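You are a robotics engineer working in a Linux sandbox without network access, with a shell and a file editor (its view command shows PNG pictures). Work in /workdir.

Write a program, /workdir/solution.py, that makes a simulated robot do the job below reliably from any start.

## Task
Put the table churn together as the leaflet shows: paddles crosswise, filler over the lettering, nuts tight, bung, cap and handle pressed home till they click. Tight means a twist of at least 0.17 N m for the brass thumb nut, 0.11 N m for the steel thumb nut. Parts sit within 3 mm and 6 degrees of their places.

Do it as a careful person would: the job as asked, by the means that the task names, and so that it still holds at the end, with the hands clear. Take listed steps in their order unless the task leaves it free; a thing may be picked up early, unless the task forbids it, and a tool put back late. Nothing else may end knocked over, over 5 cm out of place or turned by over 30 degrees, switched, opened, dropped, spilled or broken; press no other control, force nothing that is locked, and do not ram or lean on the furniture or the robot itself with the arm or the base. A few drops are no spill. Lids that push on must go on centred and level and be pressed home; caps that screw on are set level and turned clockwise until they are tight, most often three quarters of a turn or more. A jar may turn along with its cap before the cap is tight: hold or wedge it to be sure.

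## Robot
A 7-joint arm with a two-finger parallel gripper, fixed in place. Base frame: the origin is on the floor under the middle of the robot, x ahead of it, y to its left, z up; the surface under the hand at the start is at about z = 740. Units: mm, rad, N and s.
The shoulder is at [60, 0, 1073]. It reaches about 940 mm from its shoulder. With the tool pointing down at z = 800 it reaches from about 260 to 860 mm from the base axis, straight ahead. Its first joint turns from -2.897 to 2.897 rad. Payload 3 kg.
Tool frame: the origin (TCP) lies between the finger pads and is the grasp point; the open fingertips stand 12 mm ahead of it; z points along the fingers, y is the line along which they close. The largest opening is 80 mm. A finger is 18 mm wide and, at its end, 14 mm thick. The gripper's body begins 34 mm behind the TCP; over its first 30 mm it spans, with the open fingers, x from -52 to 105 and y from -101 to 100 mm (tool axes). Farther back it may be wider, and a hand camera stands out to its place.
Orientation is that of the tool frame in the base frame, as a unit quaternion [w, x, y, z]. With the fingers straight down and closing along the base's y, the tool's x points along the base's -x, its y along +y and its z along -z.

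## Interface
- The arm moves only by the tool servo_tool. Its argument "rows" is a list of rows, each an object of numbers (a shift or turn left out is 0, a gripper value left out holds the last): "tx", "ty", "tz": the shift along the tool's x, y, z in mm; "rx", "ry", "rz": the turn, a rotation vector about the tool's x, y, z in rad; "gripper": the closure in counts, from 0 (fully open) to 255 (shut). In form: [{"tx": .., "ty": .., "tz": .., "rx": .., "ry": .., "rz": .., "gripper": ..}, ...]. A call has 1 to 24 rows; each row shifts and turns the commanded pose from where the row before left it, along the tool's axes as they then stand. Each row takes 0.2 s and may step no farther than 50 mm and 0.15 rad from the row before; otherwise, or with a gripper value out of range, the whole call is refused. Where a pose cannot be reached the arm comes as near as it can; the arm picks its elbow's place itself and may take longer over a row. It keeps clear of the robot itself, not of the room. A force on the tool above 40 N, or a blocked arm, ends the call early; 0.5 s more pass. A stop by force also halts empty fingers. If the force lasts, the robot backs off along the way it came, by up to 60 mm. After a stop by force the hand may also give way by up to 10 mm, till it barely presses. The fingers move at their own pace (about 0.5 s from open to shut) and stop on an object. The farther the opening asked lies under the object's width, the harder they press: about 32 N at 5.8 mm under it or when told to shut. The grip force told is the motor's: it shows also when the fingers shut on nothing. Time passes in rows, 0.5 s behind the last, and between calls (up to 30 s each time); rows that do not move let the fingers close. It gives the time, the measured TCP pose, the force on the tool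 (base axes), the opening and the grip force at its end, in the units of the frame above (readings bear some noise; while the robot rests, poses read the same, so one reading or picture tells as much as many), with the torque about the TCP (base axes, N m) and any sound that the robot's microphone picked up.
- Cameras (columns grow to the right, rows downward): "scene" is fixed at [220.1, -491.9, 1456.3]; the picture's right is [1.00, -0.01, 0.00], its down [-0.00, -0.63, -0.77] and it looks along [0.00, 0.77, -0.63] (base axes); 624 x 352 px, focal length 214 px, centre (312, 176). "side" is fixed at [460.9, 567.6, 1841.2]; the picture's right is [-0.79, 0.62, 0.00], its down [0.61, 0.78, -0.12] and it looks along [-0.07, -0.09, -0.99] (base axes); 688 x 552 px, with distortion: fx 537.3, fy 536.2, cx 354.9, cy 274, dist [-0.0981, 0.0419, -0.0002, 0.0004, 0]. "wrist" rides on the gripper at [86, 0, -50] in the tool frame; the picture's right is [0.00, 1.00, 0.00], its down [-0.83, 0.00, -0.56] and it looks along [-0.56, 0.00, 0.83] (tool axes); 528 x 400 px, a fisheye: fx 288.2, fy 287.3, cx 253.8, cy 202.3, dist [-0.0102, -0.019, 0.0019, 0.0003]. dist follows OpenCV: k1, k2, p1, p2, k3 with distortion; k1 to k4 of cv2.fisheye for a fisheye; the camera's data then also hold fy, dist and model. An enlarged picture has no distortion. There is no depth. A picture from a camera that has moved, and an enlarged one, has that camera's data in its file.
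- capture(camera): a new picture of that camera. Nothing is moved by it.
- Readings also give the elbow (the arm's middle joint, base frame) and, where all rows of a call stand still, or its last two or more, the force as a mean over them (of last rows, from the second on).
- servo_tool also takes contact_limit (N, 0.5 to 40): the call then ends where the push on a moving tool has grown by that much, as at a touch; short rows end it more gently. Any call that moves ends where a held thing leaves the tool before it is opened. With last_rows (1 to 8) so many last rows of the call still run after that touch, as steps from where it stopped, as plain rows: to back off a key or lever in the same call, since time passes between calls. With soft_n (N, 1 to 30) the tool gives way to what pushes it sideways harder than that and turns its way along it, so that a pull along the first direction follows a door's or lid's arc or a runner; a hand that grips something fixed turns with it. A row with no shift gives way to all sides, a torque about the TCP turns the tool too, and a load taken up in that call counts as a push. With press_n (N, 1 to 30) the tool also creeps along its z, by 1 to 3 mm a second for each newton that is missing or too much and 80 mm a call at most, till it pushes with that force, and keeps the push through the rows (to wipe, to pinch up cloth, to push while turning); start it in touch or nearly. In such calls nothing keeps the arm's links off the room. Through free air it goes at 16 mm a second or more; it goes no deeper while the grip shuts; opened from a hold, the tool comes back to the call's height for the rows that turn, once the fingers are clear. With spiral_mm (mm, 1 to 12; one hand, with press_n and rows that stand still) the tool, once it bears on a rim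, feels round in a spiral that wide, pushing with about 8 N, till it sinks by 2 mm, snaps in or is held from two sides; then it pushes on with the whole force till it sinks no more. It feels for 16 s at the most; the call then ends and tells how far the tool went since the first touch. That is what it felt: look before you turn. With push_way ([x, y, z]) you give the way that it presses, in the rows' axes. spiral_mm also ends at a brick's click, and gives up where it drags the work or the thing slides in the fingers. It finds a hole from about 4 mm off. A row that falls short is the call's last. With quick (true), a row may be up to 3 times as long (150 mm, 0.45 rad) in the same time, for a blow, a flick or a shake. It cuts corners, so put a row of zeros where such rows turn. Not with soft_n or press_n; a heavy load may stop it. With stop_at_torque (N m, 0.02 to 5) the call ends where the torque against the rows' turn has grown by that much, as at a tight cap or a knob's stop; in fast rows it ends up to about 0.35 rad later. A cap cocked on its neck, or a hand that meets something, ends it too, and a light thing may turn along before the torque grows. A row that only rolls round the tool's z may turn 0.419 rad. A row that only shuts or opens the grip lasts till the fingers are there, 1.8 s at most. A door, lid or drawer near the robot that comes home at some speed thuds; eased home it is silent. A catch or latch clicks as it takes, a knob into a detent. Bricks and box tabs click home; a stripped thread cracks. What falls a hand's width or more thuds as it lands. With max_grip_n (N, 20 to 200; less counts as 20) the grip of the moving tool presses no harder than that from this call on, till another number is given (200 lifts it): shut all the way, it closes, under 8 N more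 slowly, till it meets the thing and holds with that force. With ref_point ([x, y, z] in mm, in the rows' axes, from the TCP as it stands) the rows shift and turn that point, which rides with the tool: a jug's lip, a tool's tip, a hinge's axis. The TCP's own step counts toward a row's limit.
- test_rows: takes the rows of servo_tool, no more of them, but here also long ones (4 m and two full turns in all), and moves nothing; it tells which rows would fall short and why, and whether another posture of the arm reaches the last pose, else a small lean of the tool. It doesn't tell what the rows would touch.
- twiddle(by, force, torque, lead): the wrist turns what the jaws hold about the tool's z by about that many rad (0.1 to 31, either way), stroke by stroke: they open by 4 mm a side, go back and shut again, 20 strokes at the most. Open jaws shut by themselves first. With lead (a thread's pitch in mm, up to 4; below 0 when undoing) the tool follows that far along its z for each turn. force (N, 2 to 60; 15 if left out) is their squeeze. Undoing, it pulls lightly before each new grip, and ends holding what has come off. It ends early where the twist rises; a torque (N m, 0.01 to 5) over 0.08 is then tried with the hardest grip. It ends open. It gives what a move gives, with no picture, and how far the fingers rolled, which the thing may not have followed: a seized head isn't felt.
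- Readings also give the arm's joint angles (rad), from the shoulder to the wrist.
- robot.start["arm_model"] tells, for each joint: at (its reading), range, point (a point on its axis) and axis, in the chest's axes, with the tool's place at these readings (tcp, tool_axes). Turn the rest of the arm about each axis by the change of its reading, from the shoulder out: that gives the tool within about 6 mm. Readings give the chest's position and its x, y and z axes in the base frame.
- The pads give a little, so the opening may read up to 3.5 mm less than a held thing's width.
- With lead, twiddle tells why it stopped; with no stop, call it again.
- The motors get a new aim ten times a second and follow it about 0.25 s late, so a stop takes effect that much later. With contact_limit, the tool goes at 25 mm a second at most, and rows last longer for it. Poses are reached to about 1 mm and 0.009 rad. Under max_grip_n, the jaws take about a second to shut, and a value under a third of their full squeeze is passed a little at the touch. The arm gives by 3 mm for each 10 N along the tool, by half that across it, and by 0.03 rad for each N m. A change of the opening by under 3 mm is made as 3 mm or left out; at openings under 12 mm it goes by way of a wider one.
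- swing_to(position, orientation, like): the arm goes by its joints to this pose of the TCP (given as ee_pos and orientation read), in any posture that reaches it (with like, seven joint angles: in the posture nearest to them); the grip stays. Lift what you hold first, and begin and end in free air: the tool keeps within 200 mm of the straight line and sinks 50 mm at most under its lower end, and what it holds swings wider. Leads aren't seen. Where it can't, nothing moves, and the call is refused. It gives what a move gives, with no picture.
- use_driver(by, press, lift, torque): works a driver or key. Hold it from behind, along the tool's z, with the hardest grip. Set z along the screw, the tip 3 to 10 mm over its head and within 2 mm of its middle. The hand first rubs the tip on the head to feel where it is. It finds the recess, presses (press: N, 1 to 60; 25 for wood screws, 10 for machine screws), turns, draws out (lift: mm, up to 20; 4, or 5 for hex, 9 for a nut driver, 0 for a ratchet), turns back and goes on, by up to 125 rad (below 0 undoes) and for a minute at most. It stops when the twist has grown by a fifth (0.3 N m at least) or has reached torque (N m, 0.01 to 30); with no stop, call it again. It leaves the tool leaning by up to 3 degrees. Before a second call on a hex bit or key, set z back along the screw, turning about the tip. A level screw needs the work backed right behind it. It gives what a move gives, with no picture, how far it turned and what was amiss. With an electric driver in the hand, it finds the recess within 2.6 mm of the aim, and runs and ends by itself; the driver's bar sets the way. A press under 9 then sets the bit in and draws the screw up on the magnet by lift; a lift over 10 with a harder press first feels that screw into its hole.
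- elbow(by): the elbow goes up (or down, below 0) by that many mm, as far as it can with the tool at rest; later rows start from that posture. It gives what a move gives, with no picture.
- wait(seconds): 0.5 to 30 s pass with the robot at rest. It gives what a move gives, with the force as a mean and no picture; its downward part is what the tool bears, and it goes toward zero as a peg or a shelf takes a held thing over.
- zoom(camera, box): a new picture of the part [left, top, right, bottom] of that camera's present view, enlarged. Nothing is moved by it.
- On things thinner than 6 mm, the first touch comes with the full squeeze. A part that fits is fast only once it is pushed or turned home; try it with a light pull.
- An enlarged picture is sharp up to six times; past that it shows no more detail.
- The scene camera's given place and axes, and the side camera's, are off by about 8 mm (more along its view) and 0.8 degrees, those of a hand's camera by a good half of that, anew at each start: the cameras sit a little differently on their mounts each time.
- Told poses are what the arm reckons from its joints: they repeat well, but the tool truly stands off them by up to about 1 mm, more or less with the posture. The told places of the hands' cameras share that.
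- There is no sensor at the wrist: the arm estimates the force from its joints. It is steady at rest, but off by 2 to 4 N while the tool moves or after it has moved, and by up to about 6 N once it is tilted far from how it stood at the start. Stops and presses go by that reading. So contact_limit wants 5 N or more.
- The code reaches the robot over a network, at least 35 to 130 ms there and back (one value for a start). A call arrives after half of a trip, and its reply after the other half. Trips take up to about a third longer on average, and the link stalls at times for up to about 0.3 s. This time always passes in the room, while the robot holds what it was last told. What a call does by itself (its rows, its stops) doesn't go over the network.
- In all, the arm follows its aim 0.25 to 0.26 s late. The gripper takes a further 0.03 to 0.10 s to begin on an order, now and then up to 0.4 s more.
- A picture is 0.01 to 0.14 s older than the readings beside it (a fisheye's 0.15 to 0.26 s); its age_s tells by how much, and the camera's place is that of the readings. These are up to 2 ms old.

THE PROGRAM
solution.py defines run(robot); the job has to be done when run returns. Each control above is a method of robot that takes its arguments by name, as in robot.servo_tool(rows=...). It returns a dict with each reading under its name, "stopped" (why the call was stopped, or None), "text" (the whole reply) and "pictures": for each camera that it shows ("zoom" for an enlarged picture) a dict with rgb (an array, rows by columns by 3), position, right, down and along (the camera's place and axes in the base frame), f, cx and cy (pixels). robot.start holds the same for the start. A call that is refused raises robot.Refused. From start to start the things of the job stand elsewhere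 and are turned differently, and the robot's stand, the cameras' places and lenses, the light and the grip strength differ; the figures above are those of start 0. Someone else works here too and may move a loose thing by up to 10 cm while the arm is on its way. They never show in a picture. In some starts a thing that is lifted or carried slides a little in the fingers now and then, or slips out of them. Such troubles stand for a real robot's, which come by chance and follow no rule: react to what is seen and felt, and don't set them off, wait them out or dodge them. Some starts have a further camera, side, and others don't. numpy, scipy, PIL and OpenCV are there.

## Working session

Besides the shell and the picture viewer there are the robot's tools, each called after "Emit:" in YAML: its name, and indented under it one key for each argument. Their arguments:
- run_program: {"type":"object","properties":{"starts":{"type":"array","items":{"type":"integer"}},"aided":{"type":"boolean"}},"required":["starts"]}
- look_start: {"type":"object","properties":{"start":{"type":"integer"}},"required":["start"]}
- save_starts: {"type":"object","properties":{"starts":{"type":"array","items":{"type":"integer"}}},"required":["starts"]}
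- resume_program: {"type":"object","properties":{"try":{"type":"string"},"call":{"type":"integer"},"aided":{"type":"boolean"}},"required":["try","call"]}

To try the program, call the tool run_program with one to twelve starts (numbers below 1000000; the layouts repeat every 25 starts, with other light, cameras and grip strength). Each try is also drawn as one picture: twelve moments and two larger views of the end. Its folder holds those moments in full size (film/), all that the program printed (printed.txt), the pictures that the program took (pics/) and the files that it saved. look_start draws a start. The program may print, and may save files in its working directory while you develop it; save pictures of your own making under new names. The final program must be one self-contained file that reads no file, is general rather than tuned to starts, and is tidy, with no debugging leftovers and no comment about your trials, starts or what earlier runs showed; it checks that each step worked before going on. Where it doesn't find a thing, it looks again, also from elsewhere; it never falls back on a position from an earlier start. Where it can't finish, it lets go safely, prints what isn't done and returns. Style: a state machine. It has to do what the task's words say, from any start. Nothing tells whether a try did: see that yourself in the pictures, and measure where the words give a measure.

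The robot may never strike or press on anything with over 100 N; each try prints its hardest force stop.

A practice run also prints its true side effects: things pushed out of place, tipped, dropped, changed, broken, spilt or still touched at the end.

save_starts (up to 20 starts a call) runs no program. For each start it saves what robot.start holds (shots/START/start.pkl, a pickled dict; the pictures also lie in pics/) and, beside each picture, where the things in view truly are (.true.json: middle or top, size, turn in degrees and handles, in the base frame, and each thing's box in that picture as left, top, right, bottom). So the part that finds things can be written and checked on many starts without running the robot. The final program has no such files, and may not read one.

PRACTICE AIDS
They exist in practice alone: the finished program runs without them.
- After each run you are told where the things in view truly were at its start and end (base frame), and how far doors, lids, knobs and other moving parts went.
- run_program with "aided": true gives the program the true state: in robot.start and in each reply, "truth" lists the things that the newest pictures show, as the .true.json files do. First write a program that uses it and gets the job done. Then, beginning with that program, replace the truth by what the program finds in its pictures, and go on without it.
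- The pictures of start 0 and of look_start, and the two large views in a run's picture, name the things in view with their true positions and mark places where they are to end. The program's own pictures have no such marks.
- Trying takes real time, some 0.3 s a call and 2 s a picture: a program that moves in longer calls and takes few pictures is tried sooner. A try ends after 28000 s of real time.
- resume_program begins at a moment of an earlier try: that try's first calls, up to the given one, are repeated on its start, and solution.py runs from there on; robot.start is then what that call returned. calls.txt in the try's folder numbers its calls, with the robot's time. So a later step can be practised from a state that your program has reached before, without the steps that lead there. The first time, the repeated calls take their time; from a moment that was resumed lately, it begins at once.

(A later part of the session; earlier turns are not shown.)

Emit:
run_program:
  starts: [106,109]
  aided: true

```text
start 106: the program ran to its end; ended at 1002 s after 391 calls; force stops 0; side effects: none; picture: runs/042_start106/film.png
truly, at the start (base frame, mm): churn crock middle [425.0, 477.0, 804.0], turned 24.0 degrees; churn spindle middle [315.0, 613.0, 821.0], turned -40.0 degrees; churn paddle middle [69.0, 646.0, 752.0], turned -160.0 degrees; churn paddle middle [199.0, 459.0, 752.0], turned -112.0 degrees; paddle collar middle [291.0, 391.0, 747.0], turned 159.0 degrees; churn lid middle [751.0, 291.0, 767.0], turned 70.0 degrees; churn pinion middle [88.0, 536.0, 750.0], turned -87.0 degrees; crank wheel middle [545.0, 332.0, 760.0], turned -19.0 degrees; brass thumb nut middle [247.0, 654.0, 747.0], turned 97.0 degrees; brass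 thumb nut middle [280.0, 537.0, 747.0], turned -99.0 degrees; spindle cap middle [193.0, 557.0, 748.0], turned -138.0 degrees; steel thumb nut middle [436.0, 273.0, 746.0], turned -123.0 degrees; crank handle middle [537.0, 110.0, 750.0], turned 174.0 degrees; filler bung middle [373.0, 283.0, 752.0], turned -165.0 degrees
truly, at the end (base frame, mm): churn crock middle [427.0, 476.0, 804.0], turned 22.0 degrees; churn spindle middle [426.0, 477.0, 824.0], turned -66.0 degrees; churn paddle middle [426.0, 477.0, 820.0], turned 114.0 degrees; churn paddle middle [427.0, 477.0, 782.0], turned -157.0 degrees; paddle collar middle [426.0, 477.0, 801.0], turned 168.0 degrees; churn lid middle [427.0, 476.0, 867.0], turned 22.0 degrees; churn pinion middle [88.0, 536.0, 750.0], turned -87.0 degrees; crank wheel middle [545.0, 332.0, 760.0], turned -19.0 degrees; brass thumb nut middle [355.0, 447.0, 859.0], turned -20.0 degrees; brass thumb nut middle [499.0, 506.0, 859.0], turned -79.0 degrees; spindle cap middle [193.0, 557.0, 748.0], turned -138.0 degrees; steel thumb nut middle [436.0, 273.0, 746.0], turned -123.0 degrees; crank handle middle [537.0, 110.0, 750.0], turned 174.0 degrees; filler bung middle [373.0, 283.0, 752.0], turned -165.0 degrees; table churn leaflet middle [613.0, 672.0, 873.0], turned -40.0 degrees; spindle holder middle [319.0, 615.0, 749.0], turned -55.0 degrees
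 wall=1076 rss=323

start 109: the program ran to its end; ended at 1085 s after 449 calls; force stops 0; side effects: none; picture: runs/042_start109/film.png
truly, at the start (base frame, mm): churn crock middle [543.0, 291.0, 804.0], turned -144.0 degrees; churn spindle middle [549.0, 556.0, 821.0], turned -7.0 degrees; churn paddle middle [191.0, 542.0, 752.0], turned -138.0 degrees; churn paddle middle [309.0, 491.0, 752.0], turned 98.0 degrees; paddle collar middle [621.0, 513.0, 747.0], turned 58.0 degrees; churn lid middle [848.0, 296.0, 767.0], turned 71.0 degrees; churn pinion middle [439.0, 667.0, 750.0], turned -77.0 degrees; crank wheel middle [711.0, 158.0, 760.0], turned -109.0 degrees; brass thumb nut middle [369.0, 547.0, 747.0], turned -2.0 degrees; brass thumb nut middle [703.0, 372.0, 747.0], turned 155.0 degrees; spindle cap middle [405.0, 569.0, 748.0], turned -47.0 degrees; steel thumb nut middle [450.0, 196.0, 746.0], turned -47.0 degrees; crank handle middle [724.0, 14.0, 750.0], turned 114.0 degrees; filler bung middle [672.0, 49.0, 752.0], turned 84.0 degrees
truly, at the end (base frame, mm): churn crock middle [543.0, 293.0, 804.0], turned -145.0 degrees; churn spindle middle [543.0, 293.0, 824.0], turned -55.0 degrees; churn paddle middle [543.0, 293.0, 820.0], turned -55.0 degrees; churn paddle middle [543.0, 293.0, 782.0], turned 35.0 degrees; paddle collar middle [543.0, 293.0, 801.0], turned 170.0 degrees; churn lid middle [544.0, 293.0, 867.0], turned -145.0 degrees; churn pinion middle [439.0, 667.0, 750.0], turned -77.0 degrees; crank wheel middle [711.0, 158.0, 760.0], turned -109.0 degrees; brass thumb nut middle [479.0, 248.0, 859.0], turned -57.0 degrees; brass thumb nut middle [607.0, 337.0, 859.0], turned 88.0 degrees; spindle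 cap middle [405.0, 569.0, 748.0], turned -47.0 degrees; steel thumb nut middle [450.0, 196.0, 746.0], turned -47.0 degrees; crank handle middle [724.0, 14.0, 750.0], turned 114.0 degrees; filler bung middle [672.0, 49.0, 752.0], turned 84.0 degrees; spindle holder middle [550.0, 559.0, 749.0], turned -22.0 degrees
#142 collar: the part is not where it was seen wall=1127 rss=342
```

```bash
cd /workdir; for s in 106 109; do f=runs/041_start$s/calls.txt; n=$(grep -m1 twiddle $f | cut -d' ' -f1); echo "== $s"; awk -v n=$n '$1>n-8 && $1<n+62 {printf "%s:%s:%s ", $1,$2,substr($4,1,4)}' $f; echo; done; ls runs/041_start106/pics | sed -n 130,150p | tr '\n' ' '; grep -v "hardest press" runs/042_start106/log.txt | awk '/== secure \[second brass/{f=1} f' | cut -c1-230 | head -50
```

```text
== 106
376:887.5:serv 377:891.3:serv 378:896.0:serv 379:900.5:serv 380:904.6:serv 381:906.2:serv 382:910.6:serv 383:918.2:twid 384:922.6:serv 385:930.2:twid 386:934.6:serv 387:942.1:twid 388:946.5:serv 389:954.1:twid 390:958.5:serv 391:966.0:twid 392:970.4:serv 393:985.0:twid 394:987.2:serv 395:1018.6:twid 396:1020.4:serv 397:1022.3:serv 398:1023.2:elbo 399:1026.4:serv 400:1027.3:elbo 401:1027.5:zoom 402:1029.2:serv 403:1032.8:serv 404:1036.8:serv 405:1039.4:serv 406:1042.1:serv 407:1044.2:serv 408:1045.2:serv 409:1047.4:serv 410:1055.6:twid 411:1060.0:serv 412:1068.7:twid 413:1073.1:serv 414:1083.1:twid 415:1087.5:serv 416:1098.8:twid 417:1100.5:serv 418:1111.8:twid 419:1113.6:serv 420:1115.4:serv 421:1118.6:serv 422:1119.6:elbo 423:1119.9:zoom 424:1123.1:serv 425:1124.0:elbo 426:1126.6:serv 427:1127.5:elbo 428:1127.7:zoom 429:1130.1:serv 430:1131.5:elbo 431:1131.6:zoom 432:1136.1:serv 433:1140.4:serv 434:1144.6:serv 435:1144.7:zoom 436:1146.8:serv 437:1146.9:zoom 438:1148.4:serv 439:1152.0:serv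 440:1157.1:serv 441:1157.2:zoom 442:1159.2:serv 443:1161.6:serv 444:1162.8:serv 
== 109
432:961.8:serv 433:966.0:serv 434:970.4:serv 435:974.6:serv 436:978.8:serv 437:980.0:serv 438:984.3:serv 439:991.8:twid 440:996.1:serv 441:1003.6:twid 442:1008.0:serv 443:1015.5:twid 444:1020.0:serv 445:1027.5:twid 446:1031.8:serv 447:1039.3:twid 448:1043.6:serv 449:1057.9:twid 450:1061.3:serv 451:1077.1:twid 452:1078.9:serv 453:1080.7:serv 454:1083.8:serv 455:1083.9:zoom 456:1085.5:serv 457:1087.7:serv 458:1091.3:serv 459:1093.9:serv 460:1095.6:serv 461:1097.6:serv 462:1098.6:serv 463:1100.1:serv 464:1107.6:twid 465:1112.0:serv 466:1120.3:twid 467:1124.7:serv 468:1133.4:twid 469:1137.7:serv 470:1148.7:twid 471:1150.2:serv 472:1166.5:twid 473:1168.3:serv 474:1170.1:serv 475:1173.3:serv 476:1173.4:zoom 477:1176.5:serv 478:1178.8:serv 479:1178.9:zoom 480:1182.3:serv 481:1182.4:zoom 482:1185.6:serv 483:1186.5:elbo 484:1186.5:zoom 485:1188.5:serv 486:1189.4:elbo 487:1189.5:zoom 488:1190.9:serv 489:1194.5:serv 490:1198.1:serv 491:1202.8:serv 492:1202.9:zoom 493:1204.8:serv 494:1207.2:serv 495:1208.4:serv 496:1211.1:serv 497:1213.3:serv 498:1216.7:serv 499:1219.2:serv 500:1219.3:zoom 
265_zoom.png 280_zoom.json 280_zoom.png 283_zoom.json 283_zoom.png 285_zoom.json 285_zoom.png 290_zoom.json 290_zoom.png 299_zoom.json 299_zoom.png 301_zoom.json 301_zoom.png 302_zoom.json 302_zoom.png 313_zoom.json 313_zoom.png 342_zoom.json 342_zoom.png 346_zoom.json 346_zoom.png == secure [second brass nut] call 320 t=724 wall=692
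   fit#323 lid 0.76 [427.28 476.62 839.57] yaw 23.3 tilt 0.0 (0.3s)
   #324 servo_tool  [152] p=[449.4, 487.4, 1008.6] F=[0.5, -1.1, -1.9] M=[0.14, 0.2, -0.08] w=31.9  
   #328 servo_tool {'contact_limit': 5}  p=[355.8, 445.4, 874.1] F=[0.1, -1.4, 0.5] M=[0.15, 0.07, -0.02] w=31.6  stopped in row 11: TOUCH
   #330 servo_tool  [152, 255] p=[354.7, 445.5, 874.8] F=[-4.3, 1.8, 0.5] M=[-0.11, -0.04, -0.02] w=22.0  
   #331 servo_tool  [152, 255] p=[355.2, 445.3, 874.3] F=[-5.0, -2.3, -1.3] M=[0.12, 0.02, -0.02] w=22.0  
   #332 servo_tool  [152, 255] p=[356.3, 445.8, 875.3] F=[-4.7, -1.9, -1.4] M=[0.23, 0.02, -0.14] w=22.0  
   #333 servo_tool  [152, 255] p=[356.5, 445.9, 875.0] F=[-1.4, 0.9, -1.9] M=[0.08, -0.07, 0.05] w=21.7  
   #334 servo_tool  [152, 255] p=[356.9, 445.7, 875.4] F=[0.2, -0.6, -0.4] M=[0.15, -0.4, -0.04] w=21.7  
   #335 servo_tool  [152, 255] p=[356.2, 445.5, 874.7] F=[5.1, 0.8, -2.2] M=[-0.24, 0.22, -0.04] w=22.0  
   #336 servo_tool  [152, 255] p=[355.0, 445.4, 874.9] F=[1.4, -2.5, -0.3] M=[0.06, -0.02, 0.0] w=22.0  
   #337 servo_tool  [152, 255] p=[354.7, 445.6, 875.4] F=[-4.2, -3.7, -0.6] M=[0.3, -0.13, -0.02] w=21.7  
   #338 servo_tool  [152, 255] p=[354.5, 446.3, 875.1] F=[-4.7, -0.1, 0.0] M=[-0.12, -0.16, -0.11] w=21.4  
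   #339 servo_tool  [152, 255] p=[354.9, 446.1, 874.9] F=[-7.7, -3.1, 0.3] M=[0.14, -0.1, -0.02] w=21.4  
   #340 servo_tool  [152, 255] p=[355.8, 445.5, 874.7] F=[-7.6, -1.5, 0.0] M=[-0.01, -0.11, 0.02] w=21.4  
   #341 servo_tool  [152, 255] p=[357.4, 445.8, 874.5] F=[-0.5, -0.5, 0.4] M=[0.3, -0.05, 0.01] w=21.7  
   #342 servo_tool  [152, 255] p=[357.3, 445.5, 876.3] F=[2.5, 0.4, -1.1] M=[0.04, -0.12, 0.01] w=21.7  
   #343 servo_tool  [152, 255] p=[355.2, 445.0, 874.9] F=[3.9, -0.3, 0.2] M=[0.22, 0.02, -0.06] w=21.4  
   #344 servo_tool  [152, 255] p=[354.8, 446.0, 875.4] F=[1.1, -3.4, 0.7] M=[0.16, 0.06, -0.01] w=21.4  
   #345 servo_tool  [152, 255] p=[354.3, 446.3, 875.0] F=[-5.0, 0.0, -1.1] M=[0.08, -0.07, -0.03] w=21.4  
   #346 servo_tool  [152] p=[355.6, 446.1, 873.9] F=[-0.4, 0.7, -1.8] M=[-0.1, -0.11, -0.01] w=32.5  
   #354 twiddle {'by': 2.0, 'force': 25.0, 'torque': 0.1955, 'lead': 0.05}  p=[355.4, 445.9, 875.3] F=[-1.0, -1.7, -1.4] M=[0.14, -0.13, -0.05] w=34.4 {'fingers rolled': 0.384, 'strokes': 2} the twist at the wrist rose to the torq
   #356 twiddle {'by': 2.0, 'force': 25.0, 'torque': 0.2465, 'lead': 0.05}  p=[355.5, 445.9, 875.1] F=[-1.2, -2.2, -1.6] M=[0.28, -0.14, -0.09] w=34.4 {'fingers rolled': 0.035, 'strokes': 2} the twist at the wrist rose to the torq
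   fit#361 lid 0.73 [426.6  476.63 839.68] yaw 22.5 tilt 0.0 (0.3s)
   #362 servo_tool  [152] p=[411.6, 495.7, 1007.9] F=[-1.0, 0.2, -0.9] M=[-0.2, -0.22, 0.06] w=31.6  
   #366 servo_tool {'contact_limit': 5}  p=[498.7, 506.7, 874.8] F=[-1.2, 0.5, 0.7] M=[-0.17, -0.07, -0.05] w=31.6  stopped in row 10: TOUCH
   #368 servo_tool  [152] p=[499.0, 506.3, 875.8] F=[-0.9, 1.0, -0.8] M=[-0.16, -0.11, -0.13] w=31.6  
   #376 twiddle {'by': 2.0, 'force': 25.0, 'torque': 0.1955, 'lead': 0.05}  p=[498.7, 506.3, 875.8] F=[-2.1, -0.4, -1.1] M=[0.22, -0.21, 0.02] w=34.4 {'fingers rolled': 0.401, 'strokes': 2} the twist at the wrist rose to the torqu
== check [second brass nut] call 379 t=982 wall=1061
   fit#382 lid 0.75 [426.75 475.52 839.75] yaw 21.7 tilt 0.0 (0.3s)
   fit#385 brass nut 0.60 [354.63 446.47 851.33] yaw -68.3 tilt 0.3 (0.2s)
   check brass nut [ 0.34  0.25 -0.02] yaw 0.0 tilt 0.3
   fit#389 brass nut 0.62 [499.   505.38 851.47] yaw 21.7 tilt 0.5 (0.2s)
   check brass nut [0.17 1.04 0.12] yaw -0.0 tilt 0.5
```

```bash
cd /workdir; cp dev/clean_v1.py solution.py; cmp dev/clean_v1.py solution.py && echo same; wc -l solution.py; ls; ls dev; ls src
```

```text
same
2149 solution.py
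chk.py
dev
mont.py
pics
runs
shots
solution.py
src
start0
summ.py
base0.py
build.py
cheat.py
clean_v1.py
corr5.npy
corr5_bak.npy
dbg.py
drift.py
drop.py
e1.py
e2.py
e3.py
e4.py
e5.py
e6.py
e7.py
e8.py
e9.py
ed.py
falls.py
hd.py
jam.py
lay.py
lean.py
lib.py
libold.py
lint.py
m.png
m1.py
m10.py
m11.py
m2.py
m3.py
m4.py
m5.py
m6.py
m7.py
m8.py
m9.py
meas_lib.py
mount0.npy
mount_009_start0.npy
mount_009_start8.npy
o1.txt
o2.txt
plan.py
post.npy
qs.py
real.py
realold.py
runs.txt
src_bak1
src_bak2
src_bak3
src_bak4
src_bak5
src_bak6
src_bak7
t1.py
t2.py
t3.py
t4.py
t5.py
t_c59.py
t_cap.py
t_conf.py
t_drop.py
t_dry.py
t_f3.py
t_f4.py
t_f5.py
t_fa.py
t_foot.py
t_foot2.py
t_hop.py
t_lean.py
t_ls.py
t_ls2.py
t_ls3.py
t_ls4.py
t_ly.py
t_n57.py
t_n57b.py
t_n57c.py
t_n57d.py
t_pin.py
t_pin2.py
t_pin3.py
t_pin4.py
t_post.py
t_post2.py
t_post3.py
t_s39.py
t_s39b.py
t_seq.py
t_sp.py
t_sp2.py
t_st.py
tu1.py
tu2.py
tune.py
views.py
w1.py
w2.py
x1.py
x2.py
x3.py
x4.py
x5.py
x6.py
p0_base.py
p1_shapes.py
p2_vision.py
p3_arm.py
p4_parts.py
p5_table.py
p6_job.py
```

Emit:
run_program:
  starts: [112,113,114,115,116,117]

```text
start 112: the program ran to its end; ended at 1580 s after 661 calls; force stops 0; side effects: none; picture: runs/043_start112/film.png
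truly, at the start (base frame, mm): churn crock middle [634.0, 393.0, 804.0], turned 48.0 degrees; churn spindle middle [484.0, 561.0, 821.0], turned -4.0 degrees; churn paddle middle [332.0, 512.0, 752.0], turned 140.0 degrees; churn paddle middle [349.0, 623.0, 752.0], turned 114.0 degrees; paddle collar middle [133.0, 578.0, 747.0], turned 84.0 degrees; churn lid middle [757.0, 272.0, 767.0], turned -149.0 degrees; churn pinion middle [430.0, 344.0, 750.0], turned 139.0 degrees; crank wheel middle [599.0, 162.0, 760.0], turned -131.0 degrees; brass thumb nut middle [452.0, 420.0, 747.0], turned 4.0 degrees; brass thumb nut middle [572.0, 263.0, 747.0], turned 31.0 degrees; spindle cap middle [341.0, 419.0, 748.0], turned 150.0 degrees; steel thumb nut middle [928.0, 120.0, 746.0], turned 86.0 degrees; crank handle middle [658.0, 51.0, 750.0], turned -80.0 degrees; filler bung middle [550.0, 515.0, 752.0], turned -178.0 degrees
truly, at the end (base frame, mm): churn crock middle [629.0, 395.0, 804.0], turned 42.0 degrees; churn spindle middle [629.0, 394.0, 824.0], turned -48.0 degrees; churn paddle middle [629.0, 395.0, 782.0], turned 41.0 degrees; churn paddle middle [629.0, 394.0, 820.0], turned 132.0 degrees; paddle collar middle [629.0, 394.0, 801.0], turned 35.0 degrees; churn lid middle [629.0, 395.0, 867.0], turned 42.0 degrees; churn pinion middle [629.0, 395.0, 872.0], turned -138.0 degrees; crank wheel middle [598.0, 429.0, 882.0], turned -23.0 degrees; brass thumb nut middle [687.0, 447.0, 859.0], turned -28.0 degrees; brass thumb nut middle [571.0, 342.0, 859.0], turned -50.0 degrees; spindle cap middle [629.0, 394.0, 897.0], turned 134.0 degrees; steel thumb nut middle [598.0, 429.0, 889.0], turned -107.0 degrees; crank handle middle [623.0, 418.0, 907.0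], turned -54.0 degrees; filler bung middle [653.0, 367.0, 852.0], turned -16.0 degrees; table churn leaflet middle [774.0, 586.0, 873.0], turned -40.0 degrees; spindle holder middle [485.0, 565.0, 749.0], turned -19.0 degrees
The churn is put together.

start 113: the program ran to its end; ended at 1830 s after 778 calls; force stops 0; side effects: none; picture: runs/043_start113/film.png
truly, at the start (base frame, mm): churn crock middle [397.0, 524.0, 804.0], turned -45.0 degrees; churn spindle middle [455.0, 637.0, 821.0], turned 4.0 degrees; churn paddle middle [128.0, 702.0, 752.0], turned -91.0 degrees; churn paddle middle [269.0, 766.0, 752.0], turned 128.0 degrees; paddle collar middle [321.0, 625.0, 747.0], turned -22.0 degrees; churn lid middle [633.0, 303.0, 767.0], turned -138.0 degrees; churn pinion middle [222.0, 640.0, 750.0], turned -19.0 degrees; crank wheel middle [626.0, 464.0, 760.0], turned -137.0 degrees; brass thumb nut middle [499.0, 554.0, 747.0], turned 32.0 degrees; brass thumb nut middle [290.0, 378.0, 747.0], turned 73.0 degrees; spindle cap middle [251.0, 549.0, 748.0], turned 42.0 degrees; steel thumb nut middle [448.0, 336.0, 746.0], turned -19.0 degrees; crank handle middle [799.0, 249.0, 750.0], turned 91.0 degrees; filler bung middle [331.0, 453.0, 752.0], turned 48.0 degrees; spindle holder middle [456.0, 641.0, 749.0], turned -11.0 degrees
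truly, at the end (base frame, mm): churn crock middle [392.0, 526.0, 804.0], turned -45.0 degrees; churn spindle middle [392.0, 525.0, 824.0], turned -44.0 degrees; churn paddle middle [392.0, 526.0, 782.0], turned -44.0 degrees; churn paddle middle [392.0, 525.0, 820.0], turned 46.0 degrees; paddle collar middle [391.0, 525.0, 801.0], turned -127.0 degrees; churn lid middle [392.0, 526.0, 867.0], turned -45.0 degrees; churn pinion middle [392.0, 526.0, 872.0], turned -44.0 degrees; crank wheel middle [424.0, 558.0, 882.0], turned -101.0 degrees; brass thumb nut middle [337.0, 581.0, 859.0], turned -23.0 degrees; brass thumb nut middle [447.0, 470.0, 859.0], turned 135.0 degrees; spindle cap middle [392.0, 525.0, 897.0], turned 110.0 degrees; steel thumb nut middle [424.0, 559.0, 889.0], turned 2.0 degrees; crank handle middle [419.0, 532.0, 907.0], turned 80.0 degrees; filler bung middle [366.0, 500.0, 852.0], turned 78.0 degrees; spindle holder middle [455.0, 640.0, 749.0], turned -11.0 degrees; table churn leaflet middle [568.0, 792.0, 873.0], turned -47.0 degrees
second brass nut: the part is not seen between the fingers
pinion: the part has slipped out of the fingers
The churn is put together.

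start 114: the program ran to its end; ended at 1620 s after 687 calls; force stops 1, the hardest at 40 N; side effects: none; picture: runs/043_start114/film.png
truly, at the start (base frame, mm): churn crock middle [614.0, 395.0, 804.0], turned -119.0 degrees; churn spindle middle [502.0, 584.0, 821.0], turned 4.0 degrees; churn paddle middle [447.0, 493.0, 752.0], turned 109.0 degrees; churn paddle middle [254.0, 508.0, 752.0], turned 60.0 degrees; paddle collar middle [451.0, 657.0, 747.0], turned 106.0 degrees; churn lid middle [808.0, 217.0, 767.0], turned -52.0 degrees; churn pinion middle [395.0, 290.0, 750.0], turned 0.0 degrees; crank wheel middle [632.0, 168.0, 760.0], turned 106.0 degrees; brass thumb nut middle [485.0, 712.0, 747.0], turned 104.0 degrees; brass thumb nut middle [512.0, 282.0, 747.0], turned -2.0 degrees; spindle cap middle [412.0, 439.0, 748.0], turned -169.0 degrees; steel thumb nut middle [689.0, 107.0, 746.0], turned -92.0 degrees; crank handle middle [428.0, 224.0, 750.0], turned 91.0 degrees; filler bung middle [669.0, 260.0, 752.0], turned 147.0 degrees
truly, at the end (base frame, mm): churn crock middle [612.0, 395.0, 804.0], turned -124.0 degrees; churn spindle middle [612.0, 395.0, 824.0], turned -34.0 degrees; churn paddle middle [612.0, 395.0, 820.0], turned -34.0 degrees; churn paddle middle [612.0, 395.0, 782.0], turned 56.0 degrees; paddle collar middle [611.0, 395.0, 801.0], turned 103.0 degrees; churn lid middle [612.0, 395.0, 867.0], turned -124.0 degrees; churn pinion middle [612.0, 395.0, 872.0], turned 56.0 degrees; crank wheel middle [649.0, 369.0, 882.0], turned 171.0 degrees; brass thumb nut middle [656.0, 460.0, 859.0], turned 105.0 degrees; brass thumb nut middle [568.0, 331.0, 860.0], turned -19.0 degrees; spindle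 cap middle [612.0, 395.0, 897.0], turned 172.0 degrees; steel thumb nut middle [650.0, 369.0, 889.0], turned -106.0 degrees; crank handle middle [623.0, 374.0, 908.0], turned 40.0 degrees; filler bung middle [581.0, 415.0, 852.0], turned -172.0 degrees; table churn leaflet middle [771.0, 570.0, 873.0], turned -39.0 degrees; spindle holder middle [503.0, 587.0, 749.0], turned -11.0 degrees
first brass nut: the nut was not turned: stopped in row 14: the force on the tool passed its limit at 40 N (the readings are from after the stop); the commanded pose is now the measured one
The churn is put together.

start 115: the program ran to its end; ended at 1744 s after 711 calls; force stops 1, the hardest at 40 N; side effects: none; picture: runs/043_start115/film.png
truly, at the start (base frame, mm): churn crock middle [502.0, 399.0, 804.0], turned -78.0 degrees; churn spindle middle [426.0, 583.0, 821.0], turned -34.0 degrees; churn paddle middle [398.0, 750.0, 752.0], turned -87.0 degrees; churn paddle middle [205.0, 606.0, 752.0], turned -50.0 degrees; paddle collar middle [495.0, 220.0, 747.0], turned 62.0 degrees; churn lid middle [915.0, 106.0, 767.0], turned 74.0 degrees; churn pinion middle [320.0, 363.0, 750.0], turned 127.0 degrees; crank wheel middle [648.0, 255.0, 760.0], turned -138.0 degrees; brass thumb nut middle [403.0, 506.0, 747.0], turned 148.0 degrees; brass thumb nut middle [639.0, 81.0, 747.0], turned -49.0 degrees; spindle cap middle [157.0, 543.0, 748.0], turned -107.0 degrees; steel thumb nut middle [813.0, 238.0, 746.0], turned -15.0 degrees; crank handle middle [661.0, 163.0, 750.0], turned -24.0 degrees; filler bung middle [675.0, 457.0, 752.0], turned -150.0 degrees
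truly, at the end (base frame, mm): churn crock middle [498.0, 401.0, 804.0], turned -80.0 degrees; churn spindle middle [498.0, 401.0, 824.0], turned 9.0 degrees; churn paddle middle [498.0, 401.0, 820.0], turned -167.0 degrees; churn paddle middle [498.0, 401.0, 782.0], turned -78.0 degrees; paddle collar middle [498.0, 401.0, 801.0], turned 93.0 degrees; churn lid middle [498.0, 401.0, 867.0], turned -80.0 degrees; churn pinion middle [498.0, 401.0, 872.0], turned 99.0 degrees; crank wheel middle [543.0, 408.0, 882.0], turned -136.0 degrees; brass thumb nut middle [485.0, 478.0, 859.0], turned -170.0 degrees; brass thumb nut middle [511.0, 324.0, 859.0], turned 3.0 degrees; spindle cap middle [498.0, 401.0, 897.0], turned -143.0 degrees; steel thumb nut middle [543.0, 409.0, 889.0], turned 2.0 degrees; crank handle middle [524.0, 390.0, 907.0], turned -125.0 degrees; filler bung middle [462.0, 394.0, 852.0], turned 160.0 degrees; spindle holder middle [429.0, 586.0, 749.0], turned -49.0 degrees; table churn leaflet middle [712.0, 677.0, 873.0], turned -48.0 degrees
first brass nut: the nut was not turned: stopped in row 13: the force on the tool passed its limit at 40 N (the readings are from after the stop); the commanded pose is now the measured one
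The churn is put together.

start 116: the program ran to its end; ended at 1769 s after 747 calls; force stops 0; side effects: none; picture: runs/043_start116/film.png
truly, at the start (base frame, mm): churn crock middle [573.0, 452.0, 804.0], turned 106.0 degrees; churn spindle middle [486.0, 615.0, 821.0], turned -19.0 degrees; churn paddle middle [279.0, 690.0, 752.0], turned 78.0 degrees; churn paddle middle [135.0, 599.0, 752.0], turned 96.0 degrees; paddle collar middle [424.0, 535.0, 747.0], turned -175.0 degrees; churn lid middle [716.0, 193.0, 767.0], turned 179.0 degrees; churn pinion middle [381.0, 635.0, 750.0], turned -104.0 degrees; crank wheel middle [600.0, 45.0, 760.0], turned -99.0 degrees; brass thumb nut middle [166.0, 699.0, 747.0], turned -61.0 degrees; brass thumb nut middle [569.0, 131.0, 747.0], turned -113.0 degrees; spindle cap middle [435.0, 722.0, 748.0], turned 78.0 degrees; steel thumb nut middle [790.0, 74.0, 746.0], turned 71.0 degrees; crank handle middle [491.0, 301.0, 750.0], turned -88.0 degrees; filler bung middle [326.0, 495.0, 752.0], turned -120.0 degrees
truly, at the end (base frame, mm): churn crock middle [594.0, 450.0, 804.0], turned 80.0 degrees; churn spindle middle [594.0, 450.0, 824.0], turned -11.0 degrees; churn paddle middle [594.0, 450.0, 820.0], turned -6.0 degrees; churn paddle middle [594.0, 450.0, 782.0], turned 82.0 degrees; paddle collar middle [594.0, 451.0, 801.0], turned 130.0 degrees; churn lid middle [594.0, 451.0, 867.0], turned 81.0 degrees; churn pinion middle [594.0, 451.0, 872.0], turned 169.0 degrees; crank wheel middle [549.0, 459.0, 882.0], turned 16.0 degrees; brass thumb nut middle [581.0, 373.0, 859.0], turned -140.0 degrees; brass thumb nut middle [608.0, 527.0, 860.0], turned -139.0 degrees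; spindle cap middle [594.0, 450.0, 897.0], turned 125.0 degrees; steel thumb nut middle [549.0, 458.0, 889.0], turned 75.0 degrees; crank handle middle [575.0, 466.0, 908.0], turned 43.0 degrees; filler bung middle [631.0, 445.0, 852.0], turned 142.0 degrees; table churn leaflet middle [746.0, 633.0, 873.0], turned -50.0 degrees; spindle holder middle [488.0, 618.0, 749.0], turned -34.0 degrees
collar: the part is not where it was seen
The churn is put together.

start 117: the program ran to its end; ended at 2032 s after 811 calls; force stops 0; side effects: none; picture: runs/043_start117/film.png
truly, at the start (base frame, mm): churn crock middle [593.0, 382.0, 804.0], turned -42.0 degrees; churn spindle middle [602.0, 579.0, 821.0], turned -57.0 degrees; churn paddle middle [515.0, 499.0, 752.0], turned 52.0 degrees; churn paddle middle [246.0, 642.0, 752.0], turned 24.0 degrees; paddle collar middle [623.0, 173.0, 747.0], turned 130.0 degrees; churn lid middle [843.0, 311.0, 767.0], turned -33.0 degrees; churn pinion middle [676.0, 460.0, 750.0], turned 106.0 degrees; crank wheel middle [697.0, 107.0, 760.0], turned -152.0 degrees; brass thumb nut middle [449.0, 295.0, 747.0], turned -65.0 degrees; brass thumb nut middle [865.0, 126.0, 747.0], turned -111.0 degrees; spindle cap middle [402.0, 698.0, 748.0], turned 143.0 degrees; steel thumb nut middle [712.0, 265.0, 746.0], turned -83.0 degrees; crank handle middle [726.0, 5.0, 750.0], turned -165.0 degrees; filler bung middle [565.0, 188.0, 752.0], turned -164.0 degrees
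truly, at the end (base frame, mm): churn crock middle [454.0, 408.0, 804.0], turned -44.0 degrees; churn spindle middle [454.0, 408.0, 824.0], turned -133.0 degrees; churn paddle middle [454.0, 408.0, 820.0], turned 45.0 degrees; churn paddle middle [453.0, 408.0, 782.0], turned 136.0 degrees; paddle collar middle [454.0, 408.0, 801.0], turned 147.0 degrees; churn lid middle [454.0, 408.0, 867.0], turned -44.0 degrees; churn pinion middle [453.0, 408.0, 872.0], turned 137.0 degrees; crank wheel middle [485.0, 441.0, 882.0], turned -109.0 degrees; brass thumb nut middle [510.0, 354.0, 859.0], turned -6.0 degrees; brass thumb nut middle [397.0, 462.0, 859.0], turned 52.0 degrees; spindle cap middle [454.0, 408.0, 897.0], turned 115.0 degrees; steel thumb nut middle [486.0, 442.0, 889.0], turned -66.0 degrees; crank handle middle [476.0, 416.0, 907.0], turned -61.0 degrees; filler bung middle [428.0, 382.0, 852.0], turned -162.0 degrees; spindle holder middle [606.0, 581.0, 749.0], turned -72.0 degrees; table churn leaflet middle [822.0, 621.0, 873.0], turned -46.0 degrees
lid: there is no way to take the part and mount it
lid: there is no way to take the part and mount it
The churn is put together.
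```

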